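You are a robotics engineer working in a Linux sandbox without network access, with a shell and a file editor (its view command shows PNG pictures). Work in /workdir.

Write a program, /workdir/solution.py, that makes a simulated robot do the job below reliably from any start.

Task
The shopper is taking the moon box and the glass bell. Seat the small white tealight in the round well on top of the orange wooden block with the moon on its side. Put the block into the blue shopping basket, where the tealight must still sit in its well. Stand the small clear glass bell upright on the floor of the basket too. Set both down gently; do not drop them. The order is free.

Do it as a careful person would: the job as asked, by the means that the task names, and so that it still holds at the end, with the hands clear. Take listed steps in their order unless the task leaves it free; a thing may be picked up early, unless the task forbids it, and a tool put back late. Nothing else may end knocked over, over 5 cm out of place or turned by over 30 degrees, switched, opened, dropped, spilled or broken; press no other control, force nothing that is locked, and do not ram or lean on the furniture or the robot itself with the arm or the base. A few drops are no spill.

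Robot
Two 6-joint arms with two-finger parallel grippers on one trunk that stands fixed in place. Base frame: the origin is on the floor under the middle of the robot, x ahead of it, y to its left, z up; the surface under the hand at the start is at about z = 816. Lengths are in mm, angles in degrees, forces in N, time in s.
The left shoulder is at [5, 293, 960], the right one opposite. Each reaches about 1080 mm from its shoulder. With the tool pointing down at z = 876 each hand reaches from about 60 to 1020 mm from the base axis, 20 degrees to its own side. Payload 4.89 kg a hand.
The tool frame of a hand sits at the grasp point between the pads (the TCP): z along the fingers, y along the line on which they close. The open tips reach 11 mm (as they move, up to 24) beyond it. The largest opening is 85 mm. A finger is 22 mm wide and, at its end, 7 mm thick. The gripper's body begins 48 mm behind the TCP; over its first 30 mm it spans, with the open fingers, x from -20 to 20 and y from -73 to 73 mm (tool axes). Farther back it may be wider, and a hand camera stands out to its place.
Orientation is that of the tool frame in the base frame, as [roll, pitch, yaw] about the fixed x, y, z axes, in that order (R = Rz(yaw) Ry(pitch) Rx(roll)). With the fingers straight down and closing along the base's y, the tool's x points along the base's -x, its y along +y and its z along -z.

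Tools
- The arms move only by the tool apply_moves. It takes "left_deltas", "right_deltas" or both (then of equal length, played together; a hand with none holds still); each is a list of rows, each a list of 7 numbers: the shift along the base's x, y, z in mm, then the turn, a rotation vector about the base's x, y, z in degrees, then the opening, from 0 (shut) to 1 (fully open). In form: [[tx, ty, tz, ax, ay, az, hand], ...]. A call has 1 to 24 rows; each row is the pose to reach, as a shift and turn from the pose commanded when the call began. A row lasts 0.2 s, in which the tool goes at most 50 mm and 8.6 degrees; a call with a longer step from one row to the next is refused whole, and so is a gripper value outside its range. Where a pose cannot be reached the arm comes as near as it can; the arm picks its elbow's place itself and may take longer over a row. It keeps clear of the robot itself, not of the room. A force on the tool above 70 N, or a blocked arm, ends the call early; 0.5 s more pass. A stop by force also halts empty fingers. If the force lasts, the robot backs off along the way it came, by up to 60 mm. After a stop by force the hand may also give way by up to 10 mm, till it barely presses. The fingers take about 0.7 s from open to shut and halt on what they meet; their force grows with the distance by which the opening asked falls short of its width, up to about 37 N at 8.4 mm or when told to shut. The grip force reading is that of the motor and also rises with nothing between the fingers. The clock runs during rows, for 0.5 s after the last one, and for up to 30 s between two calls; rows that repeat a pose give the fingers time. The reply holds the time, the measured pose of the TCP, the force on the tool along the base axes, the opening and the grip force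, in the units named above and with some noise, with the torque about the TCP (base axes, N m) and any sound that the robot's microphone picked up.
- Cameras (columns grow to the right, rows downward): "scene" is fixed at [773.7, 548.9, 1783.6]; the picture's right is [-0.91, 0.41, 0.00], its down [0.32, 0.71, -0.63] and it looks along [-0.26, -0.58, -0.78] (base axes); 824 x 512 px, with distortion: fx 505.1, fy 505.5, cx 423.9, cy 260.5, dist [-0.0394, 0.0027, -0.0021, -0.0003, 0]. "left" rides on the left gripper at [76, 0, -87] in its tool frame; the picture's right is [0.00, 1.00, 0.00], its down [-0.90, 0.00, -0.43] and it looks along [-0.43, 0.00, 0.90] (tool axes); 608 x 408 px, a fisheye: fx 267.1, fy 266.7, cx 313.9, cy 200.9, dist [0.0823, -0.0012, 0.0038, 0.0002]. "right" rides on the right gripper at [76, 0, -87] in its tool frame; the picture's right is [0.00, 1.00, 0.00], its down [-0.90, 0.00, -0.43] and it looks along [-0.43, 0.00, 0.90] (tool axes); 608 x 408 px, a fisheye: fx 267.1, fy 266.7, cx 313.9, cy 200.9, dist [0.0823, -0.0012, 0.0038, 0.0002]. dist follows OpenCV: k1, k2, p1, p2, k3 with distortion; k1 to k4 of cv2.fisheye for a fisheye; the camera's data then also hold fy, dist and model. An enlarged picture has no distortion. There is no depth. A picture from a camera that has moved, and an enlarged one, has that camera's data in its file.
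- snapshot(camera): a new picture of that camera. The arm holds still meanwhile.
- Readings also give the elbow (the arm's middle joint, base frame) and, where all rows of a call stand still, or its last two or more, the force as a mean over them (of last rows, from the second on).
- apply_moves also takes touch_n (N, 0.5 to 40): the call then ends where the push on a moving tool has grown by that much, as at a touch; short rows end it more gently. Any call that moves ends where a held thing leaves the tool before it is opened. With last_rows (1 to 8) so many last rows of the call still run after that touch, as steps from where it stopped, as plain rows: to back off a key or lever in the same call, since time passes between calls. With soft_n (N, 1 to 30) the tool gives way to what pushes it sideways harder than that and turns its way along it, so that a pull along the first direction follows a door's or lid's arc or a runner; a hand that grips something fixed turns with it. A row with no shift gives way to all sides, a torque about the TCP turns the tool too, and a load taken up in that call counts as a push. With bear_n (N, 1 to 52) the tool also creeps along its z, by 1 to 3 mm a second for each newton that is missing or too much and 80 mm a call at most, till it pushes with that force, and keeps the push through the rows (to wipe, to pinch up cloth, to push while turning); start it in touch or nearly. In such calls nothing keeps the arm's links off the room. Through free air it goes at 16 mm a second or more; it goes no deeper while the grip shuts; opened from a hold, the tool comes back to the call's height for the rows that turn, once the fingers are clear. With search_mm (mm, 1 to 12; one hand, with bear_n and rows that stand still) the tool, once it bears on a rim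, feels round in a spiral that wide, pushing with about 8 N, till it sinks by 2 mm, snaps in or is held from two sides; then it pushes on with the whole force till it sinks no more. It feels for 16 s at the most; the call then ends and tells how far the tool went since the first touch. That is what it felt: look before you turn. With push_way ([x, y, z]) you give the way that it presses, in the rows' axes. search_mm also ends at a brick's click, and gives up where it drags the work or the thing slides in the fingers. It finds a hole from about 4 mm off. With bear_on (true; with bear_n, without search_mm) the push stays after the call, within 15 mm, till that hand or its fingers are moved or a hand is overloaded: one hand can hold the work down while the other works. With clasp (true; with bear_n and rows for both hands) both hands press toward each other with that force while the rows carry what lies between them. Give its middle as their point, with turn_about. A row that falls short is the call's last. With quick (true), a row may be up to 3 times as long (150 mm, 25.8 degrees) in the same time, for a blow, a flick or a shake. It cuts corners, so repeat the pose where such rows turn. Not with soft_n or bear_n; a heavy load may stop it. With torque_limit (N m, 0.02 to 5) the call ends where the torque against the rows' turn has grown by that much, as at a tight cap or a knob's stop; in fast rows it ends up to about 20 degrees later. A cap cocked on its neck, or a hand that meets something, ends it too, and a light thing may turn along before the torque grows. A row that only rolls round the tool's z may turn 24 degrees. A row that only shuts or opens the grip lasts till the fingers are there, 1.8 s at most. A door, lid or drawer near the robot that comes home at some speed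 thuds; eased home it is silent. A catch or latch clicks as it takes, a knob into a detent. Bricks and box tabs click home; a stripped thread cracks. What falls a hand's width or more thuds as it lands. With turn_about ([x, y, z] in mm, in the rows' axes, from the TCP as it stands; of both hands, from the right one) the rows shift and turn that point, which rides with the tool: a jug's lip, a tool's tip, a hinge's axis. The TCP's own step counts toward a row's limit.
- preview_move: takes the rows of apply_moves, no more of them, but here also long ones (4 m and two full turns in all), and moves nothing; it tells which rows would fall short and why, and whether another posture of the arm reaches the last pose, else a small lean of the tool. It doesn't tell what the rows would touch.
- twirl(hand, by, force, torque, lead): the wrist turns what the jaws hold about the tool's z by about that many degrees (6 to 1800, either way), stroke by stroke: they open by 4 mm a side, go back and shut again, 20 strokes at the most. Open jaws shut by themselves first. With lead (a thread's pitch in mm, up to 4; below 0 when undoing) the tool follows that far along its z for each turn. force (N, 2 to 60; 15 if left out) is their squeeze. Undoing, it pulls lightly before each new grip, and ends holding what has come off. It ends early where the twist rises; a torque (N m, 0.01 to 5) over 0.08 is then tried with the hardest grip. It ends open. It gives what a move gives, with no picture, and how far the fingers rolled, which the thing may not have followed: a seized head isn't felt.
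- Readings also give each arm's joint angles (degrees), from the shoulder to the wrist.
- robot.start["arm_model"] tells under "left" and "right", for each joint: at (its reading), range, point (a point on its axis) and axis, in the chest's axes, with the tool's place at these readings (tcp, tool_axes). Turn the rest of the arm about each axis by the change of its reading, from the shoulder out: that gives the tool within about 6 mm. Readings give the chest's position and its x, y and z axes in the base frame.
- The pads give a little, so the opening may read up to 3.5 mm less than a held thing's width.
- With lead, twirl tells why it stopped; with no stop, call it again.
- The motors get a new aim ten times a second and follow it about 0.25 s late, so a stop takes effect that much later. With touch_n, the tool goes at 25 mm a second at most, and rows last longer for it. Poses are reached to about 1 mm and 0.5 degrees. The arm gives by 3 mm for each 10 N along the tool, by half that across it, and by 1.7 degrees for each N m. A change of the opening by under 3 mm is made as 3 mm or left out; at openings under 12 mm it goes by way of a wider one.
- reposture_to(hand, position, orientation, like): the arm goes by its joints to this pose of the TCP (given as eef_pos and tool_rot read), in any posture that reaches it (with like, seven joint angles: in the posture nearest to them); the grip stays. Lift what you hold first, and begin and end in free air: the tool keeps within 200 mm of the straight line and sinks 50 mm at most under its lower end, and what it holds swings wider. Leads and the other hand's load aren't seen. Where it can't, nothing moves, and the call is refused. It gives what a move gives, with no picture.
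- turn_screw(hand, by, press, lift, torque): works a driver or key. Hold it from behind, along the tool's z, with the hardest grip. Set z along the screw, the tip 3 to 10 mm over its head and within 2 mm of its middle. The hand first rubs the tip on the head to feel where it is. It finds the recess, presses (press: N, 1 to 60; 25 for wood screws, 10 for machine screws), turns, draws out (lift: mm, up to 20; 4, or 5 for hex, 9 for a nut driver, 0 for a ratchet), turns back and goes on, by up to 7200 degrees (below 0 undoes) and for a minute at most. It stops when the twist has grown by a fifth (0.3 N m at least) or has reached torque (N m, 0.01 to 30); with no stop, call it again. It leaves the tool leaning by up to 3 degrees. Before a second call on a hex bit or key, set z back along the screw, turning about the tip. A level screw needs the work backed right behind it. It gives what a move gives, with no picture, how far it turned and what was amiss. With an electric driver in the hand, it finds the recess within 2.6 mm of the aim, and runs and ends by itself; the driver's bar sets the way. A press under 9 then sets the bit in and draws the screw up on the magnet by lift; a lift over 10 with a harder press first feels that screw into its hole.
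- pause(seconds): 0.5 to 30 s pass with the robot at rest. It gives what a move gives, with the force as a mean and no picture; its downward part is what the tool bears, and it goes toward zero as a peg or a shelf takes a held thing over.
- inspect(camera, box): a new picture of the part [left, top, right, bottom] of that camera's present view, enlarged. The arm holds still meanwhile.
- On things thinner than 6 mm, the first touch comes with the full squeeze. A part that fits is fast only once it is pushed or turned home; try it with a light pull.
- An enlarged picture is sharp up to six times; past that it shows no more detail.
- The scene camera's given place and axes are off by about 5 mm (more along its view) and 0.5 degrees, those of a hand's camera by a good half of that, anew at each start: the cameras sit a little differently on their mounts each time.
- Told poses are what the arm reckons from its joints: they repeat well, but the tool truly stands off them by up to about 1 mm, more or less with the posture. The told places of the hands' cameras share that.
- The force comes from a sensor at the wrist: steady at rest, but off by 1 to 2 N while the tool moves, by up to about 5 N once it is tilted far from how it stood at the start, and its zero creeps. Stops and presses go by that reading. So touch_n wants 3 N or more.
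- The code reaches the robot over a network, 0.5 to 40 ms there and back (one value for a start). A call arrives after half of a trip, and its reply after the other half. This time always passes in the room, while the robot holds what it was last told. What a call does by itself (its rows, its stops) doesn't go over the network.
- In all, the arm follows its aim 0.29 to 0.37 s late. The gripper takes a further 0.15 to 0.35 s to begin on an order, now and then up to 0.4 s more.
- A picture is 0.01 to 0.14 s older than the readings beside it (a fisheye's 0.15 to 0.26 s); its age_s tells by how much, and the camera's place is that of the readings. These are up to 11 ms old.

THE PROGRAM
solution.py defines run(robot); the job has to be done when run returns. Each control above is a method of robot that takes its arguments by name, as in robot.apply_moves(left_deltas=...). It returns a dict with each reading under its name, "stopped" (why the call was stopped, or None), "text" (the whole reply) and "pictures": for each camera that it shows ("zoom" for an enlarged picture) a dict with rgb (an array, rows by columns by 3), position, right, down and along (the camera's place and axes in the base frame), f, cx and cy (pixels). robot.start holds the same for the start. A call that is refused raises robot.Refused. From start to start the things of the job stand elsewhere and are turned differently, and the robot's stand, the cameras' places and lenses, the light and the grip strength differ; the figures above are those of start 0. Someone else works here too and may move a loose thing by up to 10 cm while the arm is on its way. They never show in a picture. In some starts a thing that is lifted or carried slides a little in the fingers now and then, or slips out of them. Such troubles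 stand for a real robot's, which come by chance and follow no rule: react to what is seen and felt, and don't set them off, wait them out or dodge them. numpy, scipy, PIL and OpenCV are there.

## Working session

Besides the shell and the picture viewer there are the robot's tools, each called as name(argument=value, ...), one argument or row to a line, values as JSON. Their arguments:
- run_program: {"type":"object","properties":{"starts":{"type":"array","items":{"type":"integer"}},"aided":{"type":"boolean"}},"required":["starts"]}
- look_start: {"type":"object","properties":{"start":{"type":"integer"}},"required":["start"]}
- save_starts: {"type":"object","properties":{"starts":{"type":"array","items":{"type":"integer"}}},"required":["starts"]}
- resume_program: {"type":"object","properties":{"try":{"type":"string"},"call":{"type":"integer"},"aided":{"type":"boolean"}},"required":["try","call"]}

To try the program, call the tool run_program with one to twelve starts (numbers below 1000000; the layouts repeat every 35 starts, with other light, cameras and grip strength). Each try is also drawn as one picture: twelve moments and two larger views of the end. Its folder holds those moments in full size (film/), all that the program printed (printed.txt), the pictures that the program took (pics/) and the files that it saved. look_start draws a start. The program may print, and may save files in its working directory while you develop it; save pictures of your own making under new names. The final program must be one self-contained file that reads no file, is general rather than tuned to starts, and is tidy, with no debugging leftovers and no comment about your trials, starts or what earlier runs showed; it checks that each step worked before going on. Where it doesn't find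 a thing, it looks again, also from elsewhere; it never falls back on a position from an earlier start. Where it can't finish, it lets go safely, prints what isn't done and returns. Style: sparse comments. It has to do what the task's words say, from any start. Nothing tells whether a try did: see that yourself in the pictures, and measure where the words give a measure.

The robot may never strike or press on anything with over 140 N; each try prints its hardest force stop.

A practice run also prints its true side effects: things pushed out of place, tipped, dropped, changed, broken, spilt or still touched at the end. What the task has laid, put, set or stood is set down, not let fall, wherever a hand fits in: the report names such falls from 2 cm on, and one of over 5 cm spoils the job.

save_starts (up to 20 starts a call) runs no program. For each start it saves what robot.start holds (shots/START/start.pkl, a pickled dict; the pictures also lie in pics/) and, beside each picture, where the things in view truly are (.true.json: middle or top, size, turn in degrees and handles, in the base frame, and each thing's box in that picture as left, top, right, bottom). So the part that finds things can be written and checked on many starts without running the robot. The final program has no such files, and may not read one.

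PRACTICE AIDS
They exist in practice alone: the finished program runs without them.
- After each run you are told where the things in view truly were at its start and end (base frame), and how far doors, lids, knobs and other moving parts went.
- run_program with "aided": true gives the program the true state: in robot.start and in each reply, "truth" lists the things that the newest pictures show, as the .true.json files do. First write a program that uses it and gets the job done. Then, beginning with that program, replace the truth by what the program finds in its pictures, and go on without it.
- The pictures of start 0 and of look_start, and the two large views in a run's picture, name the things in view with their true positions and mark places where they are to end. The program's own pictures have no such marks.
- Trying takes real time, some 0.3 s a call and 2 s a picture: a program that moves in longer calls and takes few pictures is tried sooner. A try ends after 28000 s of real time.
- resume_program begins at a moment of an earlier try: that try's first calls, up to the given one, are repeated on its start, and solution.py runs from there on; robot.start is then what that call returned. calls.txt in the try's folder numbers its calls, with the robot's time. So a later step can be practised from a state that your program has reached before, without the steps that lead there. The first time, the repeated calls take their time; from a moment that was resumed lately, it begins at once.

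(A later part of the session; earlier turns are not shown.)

```bash
cd /workdir; cat > dev/p1.py <<'E'
"""Seat the tealight in the moon box, then put the box and the glass bell into the basket."""
from collections import namedtuple

import cv2
import numpy as np
from scipy import ndimage
from scipy.optimize import least_squares
from scipy.spatial.transform import Rotation

TABLE = 816.0
BLOCK_SIDE, BLOCK_HEIGHT, WELL_RADIUS, WELL_DEPTH = 80.0, 78.0, 22.5, 30.0
LIGHT_RADIUS, LIGHT_HEIGHT = 19.0, 16.0
BELL_RADIUS, BELL_HEIGHT, STEM_WIDTH = 24.0, 73.0, 8.0
BASKET_RIM, BASKET_FOOT = np.array([215.0, 150.0]), np.array([170.0, 105.0])  # half sizes
BASKET_HEIGHT, BASKET_FLOOR = 240.0, 4.0
FULL_GAP = 85.0
UP = np.array([0.0, 0.0, 1.0])

# The tool points down, leans by tilt about its closing line and is turned by yaw about the vertical.
Pose = namedtuple('Pose', 'p yaw tilt', defaults=(0.0,))


class Trouble(Exception):
    """A step did not work out; the job looks again and goes on from what it finds."""


def wrap(angle, period=360.0):
    return (angle + period / 2) % period - period / 2


def turn(yaw):
    c, s = np.cos(np.radians(yaw)), np.sin(np.radians(yaw))
    return np.array([[c, -s, 0.0], [s, c, 0.0], [0.0, 0.0, 1.0]])


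def tool_axes(yaw, tilt):
    c, s = np.cos(np.radians(tilt)), np.sin(np.radians(tilt))
    return turn(yaw) @ np.array([[-c, 0.0, -s], [0.0, 1.0, 0.0], [s, 0.0, -c]])


def at(xy, z):
    return np.array([xy[0], xy[1], z], float)


def dist(a, b):
    return float(np.hypot(a[0] - b[0], a[1] - b[1]))


def between(a, b, t):
    return Pose(*(u + (v - u) * t for u, v in zip(a, b)))


def tip_reach(gap):
    """How far the finger tips stand beyond the TCP at this opening."""
    return float(np.interp(gap, [0, 12, 25, 38, 51, 68, 85], [24.2, 24.7, 24.5, 23.4, 21.5, 17.2, 11.3]))


def hand_balls(gap):
    """The hand as balls (x, y, z, radius) in the tool frame."""
    y, z = gap / 2, tip_reach(gap)
    finger = [(x, y + out, z - back, r) for x in (-7, 7)
              for out, back, r in ((3, 4, 4), (4, 13, 5), (5, 22, 6), (7, 32, 8), (15, 46, 13))]
    finger += [(0, y / 2 + 32, -58, 20), (0, 48, -75, 20)]
    body = [(0, 0, z, 42) for z in (-90, -120, -150, -180)]
    camera = [(55, 0, -105, 14), (82, 0, -98, 23), (-45, 0, -100, 22)]
    return np.array(finger + [(x, -y, z, r) for x, y, z, r in finger] + body + camera, float)


def basket_distance(basket, points):
    """Distance from points to the basket's walls, outside or inside."""
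    q = np.abs((points[:, :2] - basket[:2]) @ turn(basket[2])[:2, :2])
    height = points[:, 2] - TABLE
    share = np.clip(height / (BASKET_HEIGHT - 30), 0, 1)[:, None]
    d = q - (BASKET_FOOT + (BASKET_RIM - BASKET_FOOT) * share - 30)
    outside = np.linalg.norm(np.maximum(d, 0), axis=1) + np.minimum(d.max(1), 0) - 30
    side = np.maximum(outside, -outside - 4 - 16 * share[:, 0])
    above = height - BASKET_HEIGHT
    return np.where(above > 0, np.hypot(np.maximum(side, 0), above), side)


class Arm:
    UPPER, FORE, SIDE, WRIST, TOOL = 425.0, 392.0, 134.0, 100.0, 242.0
    STRETCH, SPIN = 804.0, 165.0

    def __init__(self, job, name):
        self.job, self.robot, self.name = job, job.robot, name
        start = self.robot.start
        self.base = np.array(start['chest position']) + start['arm_model'][name]['point'][0]
        self.inward = -1.0 if name == 'left' else 1.0
        self.opening = 1.0
        self.mount = np.zeros(6)  # the camera's shift and turn from its told place
        self.sightings = []

    def reading(self, key):
        return self.job.readings[f'{self.name}_{key}']

    @property
    def gap(self):
        return self.reading('finger_gap')

    @property
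    def pose(self):
        axes = Rotation.from_euler('xyz', self.reading('tool_rot'), degrees=True).as_matrix()
        p = np.array(self.reading('eef_pos'))
        heading = self.heading(p - self.TOOL * axes[:, 2])
        yaw = heading + wrap(np.degrees(np.arctan2(-axes[0, 1], axes[1, 1])) - heading)
        return Pose(p, yaw, float(np.degrees(np.arctan2(axes[2, 0], -axes[2, 2]))))

    def heading(self, p):
        """Direction of the arm's plane when its wrist is over p."""
        lateral = np.arcsin(self.SIDE / max(dist(p, self.base), self.SIDE))
        return float(np.degrees(np.arctan2(p[1] - self.base[1], p[0] - self.base[0]) - self.inward * lateral))

    def links(self, pose):
        """The arm as balls (x, y, z, radius), or None where the pose is out of reach."""
        along = tool_axes(pose.yaw, pose.tilt)[:, 2]
        head = pose.p - self.TOOL * along
        heading = self.heading(head)
        ahead, left, _ = turn(heading).T
        link = np.cross(along, left)
        link /= np.linalg.norm(link)
        wrist = head - self.WRIST * link
        r, z = (wrist - self.base) @ ahead, wrist[2] - self.base[2]
        span = np.hypot(r, z)
        if span > self.STRETCH or r < 120 or abs(pose.yaw - heading) > self.SPIN:
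            return None
        rise = np.arctan2(z, r) + np.arccos((self.UPPER ** 2 + span ** 2 - self.FORE ** 2) / (2 * self.UPPER * span))
        elbow = self.base + self.UPPER * (np.cos(rise) * ahead + np.sin(rise) * UP)
        inside = self.inward * left
        bars = [(self.base + 138 * inside, elbow + 138 * inside, 62), (elbow, wrist - 127 * inside, 48),
                (wrist - 150 * inside, wrist, 45), (head, wrist - 25 * link, 43)]
        t = np.linspace(0, 1, 12)[:, None]
        return np.vstack([np.c_[a + (b - a) * t, np.full(len(t), radius)] for a, b, radius in bars])

    def hand(self, pose, gap):
        balls = hand_balls(gap)
        return np.c_[balls[:, :3] @ tool_axes(pose.yaw, pose.tilt).T + pose.p, balls[:, 3]]

    def room(self, pose, gap=FULL_GAP):
        """Clearance of arm and hand from the basket; far below zero where the pose is out of reach."""
        links = self.links(pose)
        if links is None:
            return -1000.0
        if self.job.basket is None:
            return 1000.0
        balls = np.vstack([links, self.hand(pose, gap)])
        return float((basket_distance(self.job.basket, balls[:, :3]) - balls[:, 3]).min())

    def play(self, poses, **options):
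        """Run through the poses, one a row; returns why the arm was stopped, if it was."""
        while poses:
            now = self.pose
            back = Rotation.from_euler('xyz', self.reading('tool_rot'), degrees=True).inv()
            rows = []
            for pose in poses[:20]:
                spin = (Rotation.from_matrix(tool_axes(pose.yaw, pose.tilt)) * back).as_rotvec(degrees=True)
                rows.append([*(pose.p - now.p).tolist(), *spin.tolist(), self.opening])
            poses = poses[20:]
            stopped = self.job.note(self.robot.apply_moves(**{f'{self.name}_deltas': rows}, **options))
            if stopped:
                return stopped
        return None

    def through(self, stations, step=40.0, **options):
        poses, last = [], self.pose
        for pose in stations:
            spin = np.hypot(pose.yaw - last.yaw, pose.tilt - last.tilt)
            count = max(1, int(np.ceil(max(np.linalg.norm(pose.p - last.p) / step, spin / 7.5))))
            poses += [between(last, pose, (i + 1) / count) for i in range(count)]
            last = pose
        return self.play(poses, **options)

    def move(self, *stations, step=40.0):
        stopped = self.through(stations, step)
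        if stopped:
            raise Trouble(f'the {self.name} hand was stopped: {stopped}')

    def settle(self, pose):
        for _ in range(3):
            if np.linalg.norm(self.pose.p - pose.p) < 0.5:
                break
            self.move(pose)

    def feel_down(self, pose, step):
        """Go to the pose, ending at a touch; tells whether there was one."""
        return self.through([pose], step, touch_n=3.5) is not None

    def set_gap(self, gap):
        self.opening = float(np.clip(gap / FULL_GAP, 0, 1))
        self.job.note(self.robot.apply_moves(**{f'{self.name}_deltas': [[0.0] * 6 + [self.opening]] * 2}))
E
cat > dev/aided1.py <<'E'

import pickle
class Job:
    def __init__(self, robot):
        self.robot, self.readings, self.basket = robot, dict(robot.start), None
        self.left, self.right = Arm(self,'left'), Arm(self,'right')
        self.T={}; self.log=[]; self.note(robot.start)
    def note(self, r):
        self.readings.update(r)
        for t in r.get('truth',[]):
            n=t['name']
            if n in ('tealight','moon box','glass bell','shopping basket') and n in self.T and (self.T[n]['centre']!=t['centre']) and n!=getattr(self,'held',None) and np.linalg.norm(np.subtract(self.T[n]['centre'],t['centre']))>3 and not (n=='tealight' and getattr(self,'held',None)=='moon box'):
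                print('  moved',n,self.T[n]['centre'],t['centre'],t['yaw'],'tilt',t['tilt'],'t',self.readings['time'],'L',self.readings['left_eef_pos'],'R',self.readings['right_eef_pos'])
            self.T[n]=t
        K=self.T['shopping basket']; self.basket=np.array([*K['centre'][:2],K['yaw']])
        if r.get('stopped') and 'changed by as much' not in r['stopped']: print('  STOP',self.readings['time'],r['stopped'])
        return r.get('stopped')
    def snap(self, arm, tag):
        r=self.robot.snapshot(camera=arm.name); self.note(r)
        c=dict(r['pictures'][arm.name]); c['png']=cv2.imencode('.png',c.pop('rgb'))[1]
        self.log.append(dict(tag=tag,arm=arm.name,cam=c,truth=dict(self.T),pose=tuple(arm.pose),gap=arm.gap,t=self.readings['time']))
    def xy(self,n): return np.array(self.T[n]['centre'][:2])
    def fit(self,arm,pose):
        p=pose.p.copy()
        for _ in range(100):
            r=arm.room(Pose(p,pose.yaw,pose.tilt))
            if r>12: break
            v=(arm.base-p)[:2] if r<-900 else p[:2]-self.basket[:2]
            p[:2]+=4*v/np.linalg.norm(v)
        return Pose(p,pose.yaw,pose.tilt)
    def travel(self,arm,pose,low=0):
        a=arm.pose
        for z in range(int(max(a.p[2],pose.p[2],low)),1400,30):
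            st=[Pose(at(a.p,z),a.yaw,a.tilt),Pose(at(pose.p,z),pose.yaw,pose.tilt)]
            st=[s if arm.links(s) is not None else self.fit(arm,s) for s in st]
            path=[a]+st+[pose]
            if all(arm.room(between(u,v,t),arm.gap)>5 for u,v in zip(path,path[1:]) for t in np.linspace(.1,1,10)): break
        else: print('no path',a,pose)
        arm.move(*path[1:])
    def best_yaw(self,arm,xy,z,yaws,gap,skip,tilt=0):
        best=[]
        for y in yaws:
            pose=Pose(at(xy,z),y,tilt); r=min(arm.room(pose,gap),arm.room(Pose(at(xy,z+30),y,tilt),gap),30); H=arm.hand(pose,gap)
            for n,t in self.T.items():
                if n in skip or 'size' not in t or 'centre' not in t or n=='shopping basket': continue
                q=np.abs((H[:,:3]-t['centre'])@turn(t['yaw']))-np.array(t['size'])/2-([0,0,20] if n=='cash box' else 0)
                r=min(r,(np.linalg.norm(np.maximum(q,0),axis=1)-H[:,3]).min())
            best.append((r-abs(y-arm.heading(at(xy,0)))*0.02,y))
        print('  yaw',np.round(max(best),1)); return max(best)
    def looks(self,arm,name,z,yaws):
        for dy in yaws:
            xy=self.xy(name); self.travel(arm,self.fit(arm,Pose(at(xy,z),arm.heading(at(xy,0))+dy))); self.snap(arm,name)
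    def approach(self,arm,name,z,zg,gap,yawsf):
        arm.set_gap(gap)
        for _ in range(4):
            xy=self.xy(name); h=arm.heading(at(xy,0))
            for tilt in (0,-4,-10,-20):
                r,yaw=self.best_yaw(arm,xy,zg,yawsf(h),gap,[name]+(['tealight'] if name=='moon box' else []),tilt)
                if r>-100: break
            self.travel(arm,Pose(at(xy,z),yaw,tilt) if arm.room(Pose(at(xy,z),yaw,tilt),gap)>0 else self.fit(arm,Pose(at(xy,z),yaw,tilt))); self.snap(arm,name+' near')
            if dist(xy,self.xy(name))<2: return xy,yaw,tilt
    def state(self,s,n):
        t=self.T[n]; print(s,'t',self.readings['time'],n,t['centre'],t['yaw'],'tilt',t['tilt'],'gaps',self.left.gap,self.right.gap,'z',self.left.pose.p[2],self.right.pose.p[2])
    def pick_block(self,arm):
        xy,yaw,tilt=self.approach(arm,'moon box',930,876,85,lambda h:[h+wrap(self.T['moon box']['yaw']+90*k-h) for k in range(4)])
        arm.settle(Pose(at(xy,912),yaw,tilt))
        if arm.feel_down(Pose(at(xy,876),yaw,tilt),6): print('  touched block',arm.pose)
        self.held='moon box'; arm.set_gap(0); self.state('grip','moon box'); arm.move(Pose(at(xy,890),yaw,tilt),step=10); self.state('lift','moon box')
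    def put(self,arm,name,pose,gap):
        arm.move(Pose(pose.p+UP*15,pose.yaw,pose.tilt),step=30); self.state('low',name)
        if not arm.feel_down(Pose(pose.p-UP*15,pose.yaw,pose.tilt),2): print('  no touch')
        self.state('down',name); self.snap(arm,name+' down'); arm.set_gap(gap); self.held=None
        q=arm.pose; arm.move(Pose(q.p+UP*60,q.yaw,q.tilt),step=15); self.snap(arm,name+' put'); self.state('put',name)
    def run(self):
        L,R=self.left,self.right
        R.move(Pose(np.array([330.,-380,1300]),0.))
        L.move(Pose(np.array([720.,200,1200]),0.)); self.snap(L,'survey')
        self.travel(L,Pose(np.array([520.,40,1200]),0.)); self.snap(L,'survey')
        self.looks(L,'moon box',970,[-100,0,100])
        self.looks(L,'tealight',950,[70,-50])
        xy,yaw,tilt=self.approach(L,'tealight',900,838,54,lambda h:h+np.arange(-150,151,15))
        L.settle(Pose(at(xy,862),yaw,tilt))
        L.feel_down(Pose(at(xy,825),yaw,tilt),3); z=L.pose.p[2]; floor=z-tip_reach(L.gap); print('table',floor)
        L.settle(Pose(at(xy,floor+16-4.5+tip_reach(38)),yaw,tilt)); self.held='tealight'; L.set_gap(0); self.state('grip','tealight')
        L.move(Pose(at(xy,870),yaw,tilt),step=10); self.snap(L,'tealight held'); self.state('lift','tealight')
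        for _ in range(3):
            b=self.xy('moon box'); h=L.heading(at(b,0)); yaw=self.best_yaw(L,b,917,h+np.arange(-150,151,15),50,['tealight','moon box'],tilt)[1]
            self.travel(L,self.fit(L,Pose(at(b,975),yaw,tilt))); self.snap(L,'well'); self.state('over','tealight')
            if dist(b,self.xy('moon box'))<2: break
        L.settle(Pose(at(b,938),yaw,tilt)); self.snap(L,'well near')
        L.feel_down(Pose(at(b,905),yaw,tilt),2); self.state('in','tealight'); L.set_gap(46); self.held=None; self.state('released','tealight')
        self.travel(L,self.fit(L,Pose(at(b,970),yaw,0))); self.snap(L,'seated'); L.set_gap(85)
        if dist(b,R.base)>860:
            self.pick_block(L)
            spots=[np.array(s) for s in [(x,y) for x in range(480,680,20) for y in range(-40,160,20)]]
            cb=np.array(self.T['cash box']['centre'][:2])
            def sc(s):
                q=(s-cb)@turn(-135)[:2,:2]
                return min(dist(s,self.xy('glass bell'))-25,basket_distance(self.basket,at(s,1030)[None])[0]-30,np.linalg.norm(np.maximum(np.abs(q)-[125,90],0)),((s-cb)@[.707,-.707])+330-20,(850-dist(s,R.base))*2)
            s=max(spots,key=sc); q=L.pose; print('relay',s,sc(s))
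            self.travel(L,Pose(at(s,990),q.yaw+L.heading(at(s,0))-L.heading(q.p),q.tilt)); self.put(L,'moon box',Pose(at(s,876),L.pose.yaw,q.tilt),85)
        self.travel(L,Pose(np.array([330.,450,1250]),-20.))
        self.travel(R,Pose(np.array([600.,-300,1300]),0.)); self.snap(R,'basket')
        for name,sgn in (('moon box',1),('glass bell',-1)):
            if name=='moon box':
                self.looks(R,name,970,[-100,0,100]); self.pick_block(R); zg=880; gap=85
            else:
                R.set_gap(85); self.looks(R,name,960,[-70,50])
                xy,yaw,tilt=self.approach(R,name,925,882,40,lambda h:h+np.arange(-150,151,15))
                R.settle(Pose(at(xy,917),yaw,tilt)); R.feel_down(Pose(at(xy,882),yaw,tilt),6); self.held=name; R.set_gap(0); self.state('grip',name)
                R.move(Pose(at(xy,900),yaw,tilt),step=10); self.snap(R,'bell held'); self.state('lift',name); zg=886; gap=36
            for _ in range(3):
                k=self.basket.copy(); ax=turn(k[2])[:2,0]; ax=ax*np.sign(ax[1]); s=k[:2]-sgn*65*ax
                h=R.heading(at(s,0)); yaws=[h+wrap(k[2]+90*i-h) for i in range(4)]
                yaw=self.best_yaw(R,s,zg,yaws,gap,list(self.T))[1]
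                q=R.pose; R.move(self.fit(R,Pose(at(q.p,1160),q.yaw,q.tilt))); R.move(Pose(at(s,1160),yaw,q.tilt)); self.snap(R,'basket held'); self.state('over',name)
                if dist(k,self.basket)<3: break
            self.put(R,name,Pose(at(s,zg),yaw,q.tilt),gap)
            q=R.pose; R.move(Pose(at(q.p,1110),q.yaw,0)); self.snap(R,'inside')
        R.set_gap(85); R.move(Pose(at(self.basket,1200),0.,0)); self.snap(R,'final')
def run(robot):
    j=Job(robot)
    try: j.run()
    except Trouble as e:
        print('TROUBLE',e); j.note(robot.pause(seconds=2))
        for a in (j.left,j.right): j.snap(a,'trouble')
        for n in ('tealight','moon box','glass bell'): j.state('after',n)
    finally: pickle.dump(j.log,open('log.pkl','wb'))
E
cat dev/p1.py dev/aided1.py > solution.py; python3 -c "import solution"
```

```text
(no output)
```

run_program(
  starts=[0,1],
  aided=true,
)

```text
start 0: the program ran to its end; ended at 166 s after 111 calls; force stops 0; side effects: none; picture: runs/006_start0/film.png
truly, at the start (base frame, mm): tealight middle [560.0, 151.0, 824.0], turned -87.0 degrees; moon box candle well top [783.0, 179.0, 864.0], turned -138.0 degrees; moon box middle [783.0, 179.0, 855.0], turned -133.0 degrees; shopping basket middle [655.0, -321.0, 931.0], turned 121.0 degrees; glass bell middle [487.0, 70.0, 852.0], turned -42.0 degrees; basket top [655.0, -321.0, 820.0], turned 121.0 degrees; shopping basket right handle middle [571.0, -183.0, 1050.0], turned to 90.0 degrees (shut 90.0, open -12.0)
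truly, at the end (base frame, mm): tealight middle [591.0, 63.0, 824.0], turned -78.0 degrees; moon box candle well top [689.0, -377.0, 868.0], turned -154.0 degrees; moon box middle [689.0, -377.0, 859.0], turned -149.0 degrees; shopping basket middle [655.0, -321.0, 931.0], turned 121.0 degrees; glass bell middle [621.0, -265.0, 856.0], turned 43.0 degrees; basket top [655.0, -321.0, 820.0], turned 121.0 degrees; shopping basket left handle middle [737.0, -460.0, 1050.0], turned to 90.0 degrees (shut 90.0, open -12.0); shopping basket right handle middle [571.0, -183.0, 1050.0], turned to 90.0 degrees (shut 90.0, open -12.0); spray bottle trigger middle [1002.0, -214.0, 1041.0], turned to -0.0 degrees (shut 0.0, open 20.0); spray bottle middle [976.0, -240.0, 951.0], turned -135.0 degrees
truly, parts that move: shopping basket right handle turns from 90 (shut) to -12 (open) degrees: 90 at the start, 90 to 90 on the way, 90 at the end; cash box lid turns from 0 (shut) to 100 (open) degrees: -0 at the start, -0 to -0 on the way, -0 at the end; cash box catch turns from 0 (shut) to 90 (open) degrees: 0 at the start, 0 to 0 on the way, 0 at the end; cloth drawer slides from 0 (shut) to 340 (open) mm: 0 at the start, 0 to 0 on the way, 0 at the end; ink pad lid turns from 0 (shut) to 180 (open) degrees: 180 at the start, 180 to 180 on the way, 180 at the end; shopping basket left handle turns from 90 (shut) to -12 (open) degrees: 90 at the start, 90 to 90 on the way, 90 at the end; spray bottle trigger turns from 0 (shut) to 20 (open) degrees: -0 at the start, -0 to -0 on the way, -0 at the end
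  yaw [29.7  0.4]
  moved tealight [560.0, 151.0, 824.0] [579.0, 108.0, 824.0] -81.0 tilt 0 t 33.0 L [559.7, 151.1, 862.6] R [330.1, -380.2, 1300.1]
  moved tealight [579.0, 108.0, 824.0] [597.0, 64.0, 824.0] -76.0 tilt 0 t 33.8 L [560.3, 150.7, 861.3] R [330.0, -380.2, 1300.1]
table 816.26
grip t 41.9 tealight [597.0, 64.0, 824.0] -76.0 tilt 0 gaps 0.0 85.2 z 852.0 1300.1
lift t 43.0 tealight [597.0, 64.0, 824.0] -76.0 tilt 0 gaps 0.0 85.2 z 869.9 1300.1
  yaw [30.  -8.3]
over t 45.7 tealight [597.0, 64.0, 824.0] -76.0 tilt 0 gaps 0.0 85.2 z 974.9 1300.2
in t 51.6 tealight [597.0, 64.0, 824.0] -76.0 tilt 0 gaps 0.0 85.2 z 904.6 1300.1
released t 54.0 tealight [597.0, 64.0, 824.0] -76.0 tilt 0 gaps 45.6 85.2 z 906.6 1300.1
  yaw [28.8 50. ]
grip t 68.5 moon box [784.0, 179.0, 855.0] -130.0 tilt 0 gaps 80.1 85.2 z 875.6 1300.1
lift t 69.5 moon box [784.0, 178.0, 870.0] -130.0 tilt 0 gaps 80.1 85.2 z 890.3 1300.1
relay [660  80] 108.505
low t 73.3 moon box [660.0, 80.0, 871.0] -140.0 tilt 0 gaps 80.1 85.2 z 891.9 1300.1
down t 74.3 moon box [660.0, 80.0, 872.0] -140.0 tilt 0 gaps 80.1 85.2 z 892.2 1300.1
put t 77.1 moon box [663.0, 84.0, 855.0] -143.0 tilt 0 gaps 85.2 85.2 z 951.6 1300.1
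  yaw [13.9 37. ]
grip t 108.1 moon box [663.0, 84.0, 855.0] -143.0 tilt 0 gaps 85.2 80.1 z 1250.2 876.6
lift t 109.1 moon box [663.0, 84.0, 869.0] -143.0 tilt 1 gaps 85.2 80.1 z 1250.2 889.7
  yaw [17.6 31. ]
over t 114.3 moon box [689.0, -377.0, 1139.0] -149.0 tilt 0 gaps 85.2 80.1 z 1250.2 1161.1
low t 116.8 moon box [689.0, -377.0, 873.0] -150.0 tilt 1 gaps 85.2 80.1 z 1250.2 894.3
down t 119.3 moon box [689.0, -377.0, 859.0] -150.0 tilt 0 gaps 85.2 80.1 z 1250.2 880.7
put t 122.2 moon box [689.0, -377.0, 859.0] -149.0 tilt 0 gaps 85.2 85.2 z 1250.2 940.8
  yaw [30. 37.]
grip t 143.6 glass bell [487.0, 70.0, 853.0] -42.0 tilt 0 gaps 85.2 8.0 z 1250.2 881.2
lift t 144.7 glass bell [487.0, 70.0, 871.0] -42.0 tilt 0 gaps 85.2 8.0 z 1250.2 899.9
  yaw [ 21.6 121. ]
over t 149.9 glass bell [622.0, -265.0, 1131.0] 42.0 tilt 0 gaps 85.2 7.7 z 1250.2 1159.7
low t 152.4 glass bell [622.0, -265.0, 873.0] 42.0 tilt 0 gaps 85.2 7.7 z 1250.2 901.6
down t 155.1 glass bell [621.0, -265.0, 857.0] 42.0 tilt 0 gaps 85.2 7.7 z 1250.2 885.4
put t 158.3 glass bell [621.0, -265.0, 856.0] 43.0 tilt 0 gaps 85.2 36.4 z 1250.2 945.9

start 1: the program ran to its end; ended at 139 s after 92 calls; force stops 0; side effects: none; picture: runs/006_start1/film.png
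truly, at the start (base frame, mm): tealight middle [718.0, 50.0, 824.0], turned 143.0 degrees; moon box candle well top [570.0, 89.0, 864.0], turned -38.0 degrees; moon box middle [570.0, 89.0, 855.0], turned -33.0 degrees; shopping basket middle [643.0, -282.0, 931.0], turned -55.0 degrees; glass bell middle [410.0, -69.0, 852.0], turned 118.0 degrees; basket top [643.0, -282.0, 820.0], turned -55.0 degrees; shopping basket left handle middle [551.0, -149.0, 1050.0], turned to 90.0 degrees (shut 90.0, open -12.0)
truly, at the end (base frame, mm): tealight middle [680.0, -335.0, 876.0], turned 134.0 degrees; moon box candle well top [681.0, -336.0, 868.0], turned -60.0 degrees; moon box middle [681.0, -336.0, 859.0], turned -55.0 degrees; shopping basket middle [643.0, -282.0, 931.0], turned -55.0 degrees; glass bell middle [607.0, -230.0, 856.0], turned -147.0 degrees; basket top [643.0, -282.0, 820.0], turned -55.0 degrees; shopping basket right handle middle [736.0, -414.0, 1050.0], turned to 90.0 degrees (shut 90.0, open -12.0); shopping basket left handle middle [551.0, -149.0, 1050.0], turned to 90.0 degrees (shut 90.0, open -12.0); spray bottle trigger middle [1002.0, -214.0, 1041.0], turned to -0.0 degrees (shut 0.0, open 20.0); spray bottle middle [976.0, -240.0, 951.0], turned -135.0 degrees
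truly, parts that move: shopping basket left handle turns from 90 (shut) to -12 (open) degrees: 90 at the start, 90 to 90 on the way, 90 at the end; cash box lid turns from 0 (shut) to 100 (open) degrees: -0 at the start, -0 to -0 on the way, -0 at the end; cash box catch turns from 0 (shut) to 90 (open) degrees: 0 at the start, 0 to 0 on the way, 0 at the end; cloth drawer slides from 0 (shut) to 340 (open) mm: 0 at the start, 0 to 0 on the way, 0 at the end; shopping basket right handle turns from 90 (shut) to -12 (open) degrees: 90 at the start, 90 to 90 on the way, 90 at the end; spray bottle trigger turns from 0 (shut) to 20 (open) degrees: -0 at the start, -0 to -0 on the way, -0 at the end
  yaw [ 24.6 -34.1]
table 815.96
grip t 37.1 tealight [718.0, 51.0, 824.0] 143.0 tilt 0 gaps 38.1 85.3 z 851.2 1299.8
lift t 38.1 tealight [718.0, 50.0, 843.0] 143.0 tilt 0 gaps 38.1 85.3 z 869.5 1299.8
  yaw [ 30.  -20.3]
over t 40.5 tealight [570.0, 90.0, 948.0] 157.0 tilt 1 gaps 38.1 85.3 z 975.0 1299.7
in t 46.5 tealight [570.0, 90.0, 890.0] 157.0 tilt 0 gaps 38.1 85.3 z 917.3 1299.8
released t 48.0 tealight [569.0, 89.0, 872.0] 156.0 tilt 0 gaps 46.2 85.3 z 917.3 1299.8
  yaw [13.8 57. ]
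grip t 80.7 moon box [571.0, 89.0, 855.0] -33.0 tilt 0 gaps 85.3 79.9 z 1250.4 876.3
lift t 81.8 moon box [571.0, 88.0, 868.0] -33.0 tilt 0 gaps 85.3 79.9 z 1250.4 889.6
  yaw [17.6 35. ]
over t 87.0 moon box [681.0, -336.0, 1139.0] -55.0 tilt 1 gaps 85.3 79.9 z 1250.4 1160.6
low t 89.5 moon box [681.0, -336.0, 874.0] -55.0 tilt 1 gaps 85.3 79.9 z 1250.4 895.0
down t 92.0 moon box [680.0, -335.0, 859.0] -55.0 tilt 1 gaps 85.3 79.9 z 1250.4 880.7
put t 95.1 moon box [681.0, -336.0, 859.0] -55.0 tilt 0 gaps 85.3 85.3 z 1250.4 940.8
  yaw [26.7 29.4]
grip t 117.1 glass bell [410.0, -69.0, 853.0] 118.0 tilt 0 gaps 85.3 8.2 z 1250.4 883.0
lift t 118.2 glass bell [410.0, -70.0, 869.0] 118.0 tilt 0 gaps 85.3 8.2 z 1250.4 899.4
  yaw [ 21.6 125. ]
over t 123.6 glass bell [607.0, -230.0, 1130.0] -146.0 tilt 1 gaps 85.3 8.2 z 1250.3 1160.2
low t 126.1 glass bell [607.0, -230.0, 871.0] -147.0 tilt 0 gaps 85.3 8.2 z 1250.4 901.2
down t 128.7 glass bell [607.0, -230.0, 857.0] -146.0 tilt 0 gaps 85.3 8.2 z 1250.4 887.0
put t 131.7 glass bell [607.0, -230.0, 856.0] -147.0 tilt 0 gaps 85.3 36.7 z 1250.3 947.3
```

```bash
cd /workdir; python3 - <<'E'
s=open('dev/aided1.py').read()
s=s.replace("import pickle\n","import pickle,builtins\n_f=open('out.txt','w')\ndef print(*a):\n    builtins.print(*a,file=_f,flush=True)\n    if str(a[0]).startswith(('  moved','  STOP','TROUBLE','no path','after','  no touch','  touched')): builtins.print(*a)\n",1)
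s=s.replace("""        xy,yaw,tilt=self.approach(arm,'moon box',930,876,85,lambda h:[h+wrap(self.T['moon box']['yaw']+90*k-h) for k in range(4)])
        arm.settle(Pose(at(xy,912),yaw,tilt))
        if arm.feel_down(Pose(at(xy,876),yaw,tilt),6): print('  touched block',arm.pose)
""","""        for _ in range(3):
            xy,yaw,tilt=self.approach(arm,'moon box',930,876,85,lambda h:[h+wrap(self.T['moon box']['yaw']+90*k-h) for k in range(4)])
            arm.settle(Pose(at(xy,912),yaw,tilt))
            t=arm.feel_down(Pose(at(xy,876),yaw,tilt),6); self.snap(arm,'moon box around')
            if t: print('  touched block',arm.pose)
            if not t and dist(xy,self.xy('moon box'))<3: break
            arm.move(Pose(at(xy,940),yaw,tilt))
""")
s=s.replace("""        xy,yaw,tilt=self.approach(L,'tealight',900,838,54,lambda h:h+np.arange(-150,151,15))
        L.settle(Pose(at(xy,862),yaw,tilt))
        L.feel_down(Pose(at(xy,825),yaw,tilt),3); z=L.pose.p[2]; floor=z-tip_reach(L.gap); print('table',floor)
""","""        for _ in range(3):
            xy,yaw,tilt=self.approach(L,'tealight',900,838,54,lambda h:h+np.arange(-150,151,15))
            L.settle(Pose(at(xy,862),yaw,tilt))
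            L.feel_down(Pose(at(xy,825),yaw,tilt),3); z=L.pose.p[2]; floor=z-tip_reach(L.gap); print('table',floor); self.snap(L,'tealight around')
            if dist(xy,self.xy('tealight'))<3: break
            L.move(Pose(at(xy,940),yaw,tilt))
""")
s=s.replace("""                xy,yaw,tilt=self.approach(R,name,925,882,40,lambda h:h+np.arange(-150,151,15))
                R.settle(Pose(at(xy,917),yaw,tilt)); R.feel_down(Pose(at(xy,882),yaw,tilt),6); self.held=name;""","""                for _ in range(3):
                    xy,yaw,tilt=self.approach(R,name,925,882,60,lambda h:h+np.arange(-150,151,15))
                    R.settle(Pose(at(xy,917),yaw,tilt)); R.feel_down(Pose(at(xy,882),yaw,tilt),6); self.snap(R,'glass bell around')
                    if dist(xy,self.xy(name))<3: break
                    R.move(Pose(at(xy,940),yaw,tilt))
                self.held=name;""")
open('dev/aided1.py','w').write(s)
E
cat dev/p1.py dev/aided1.py > solution.py
```

```text
(no output)
```

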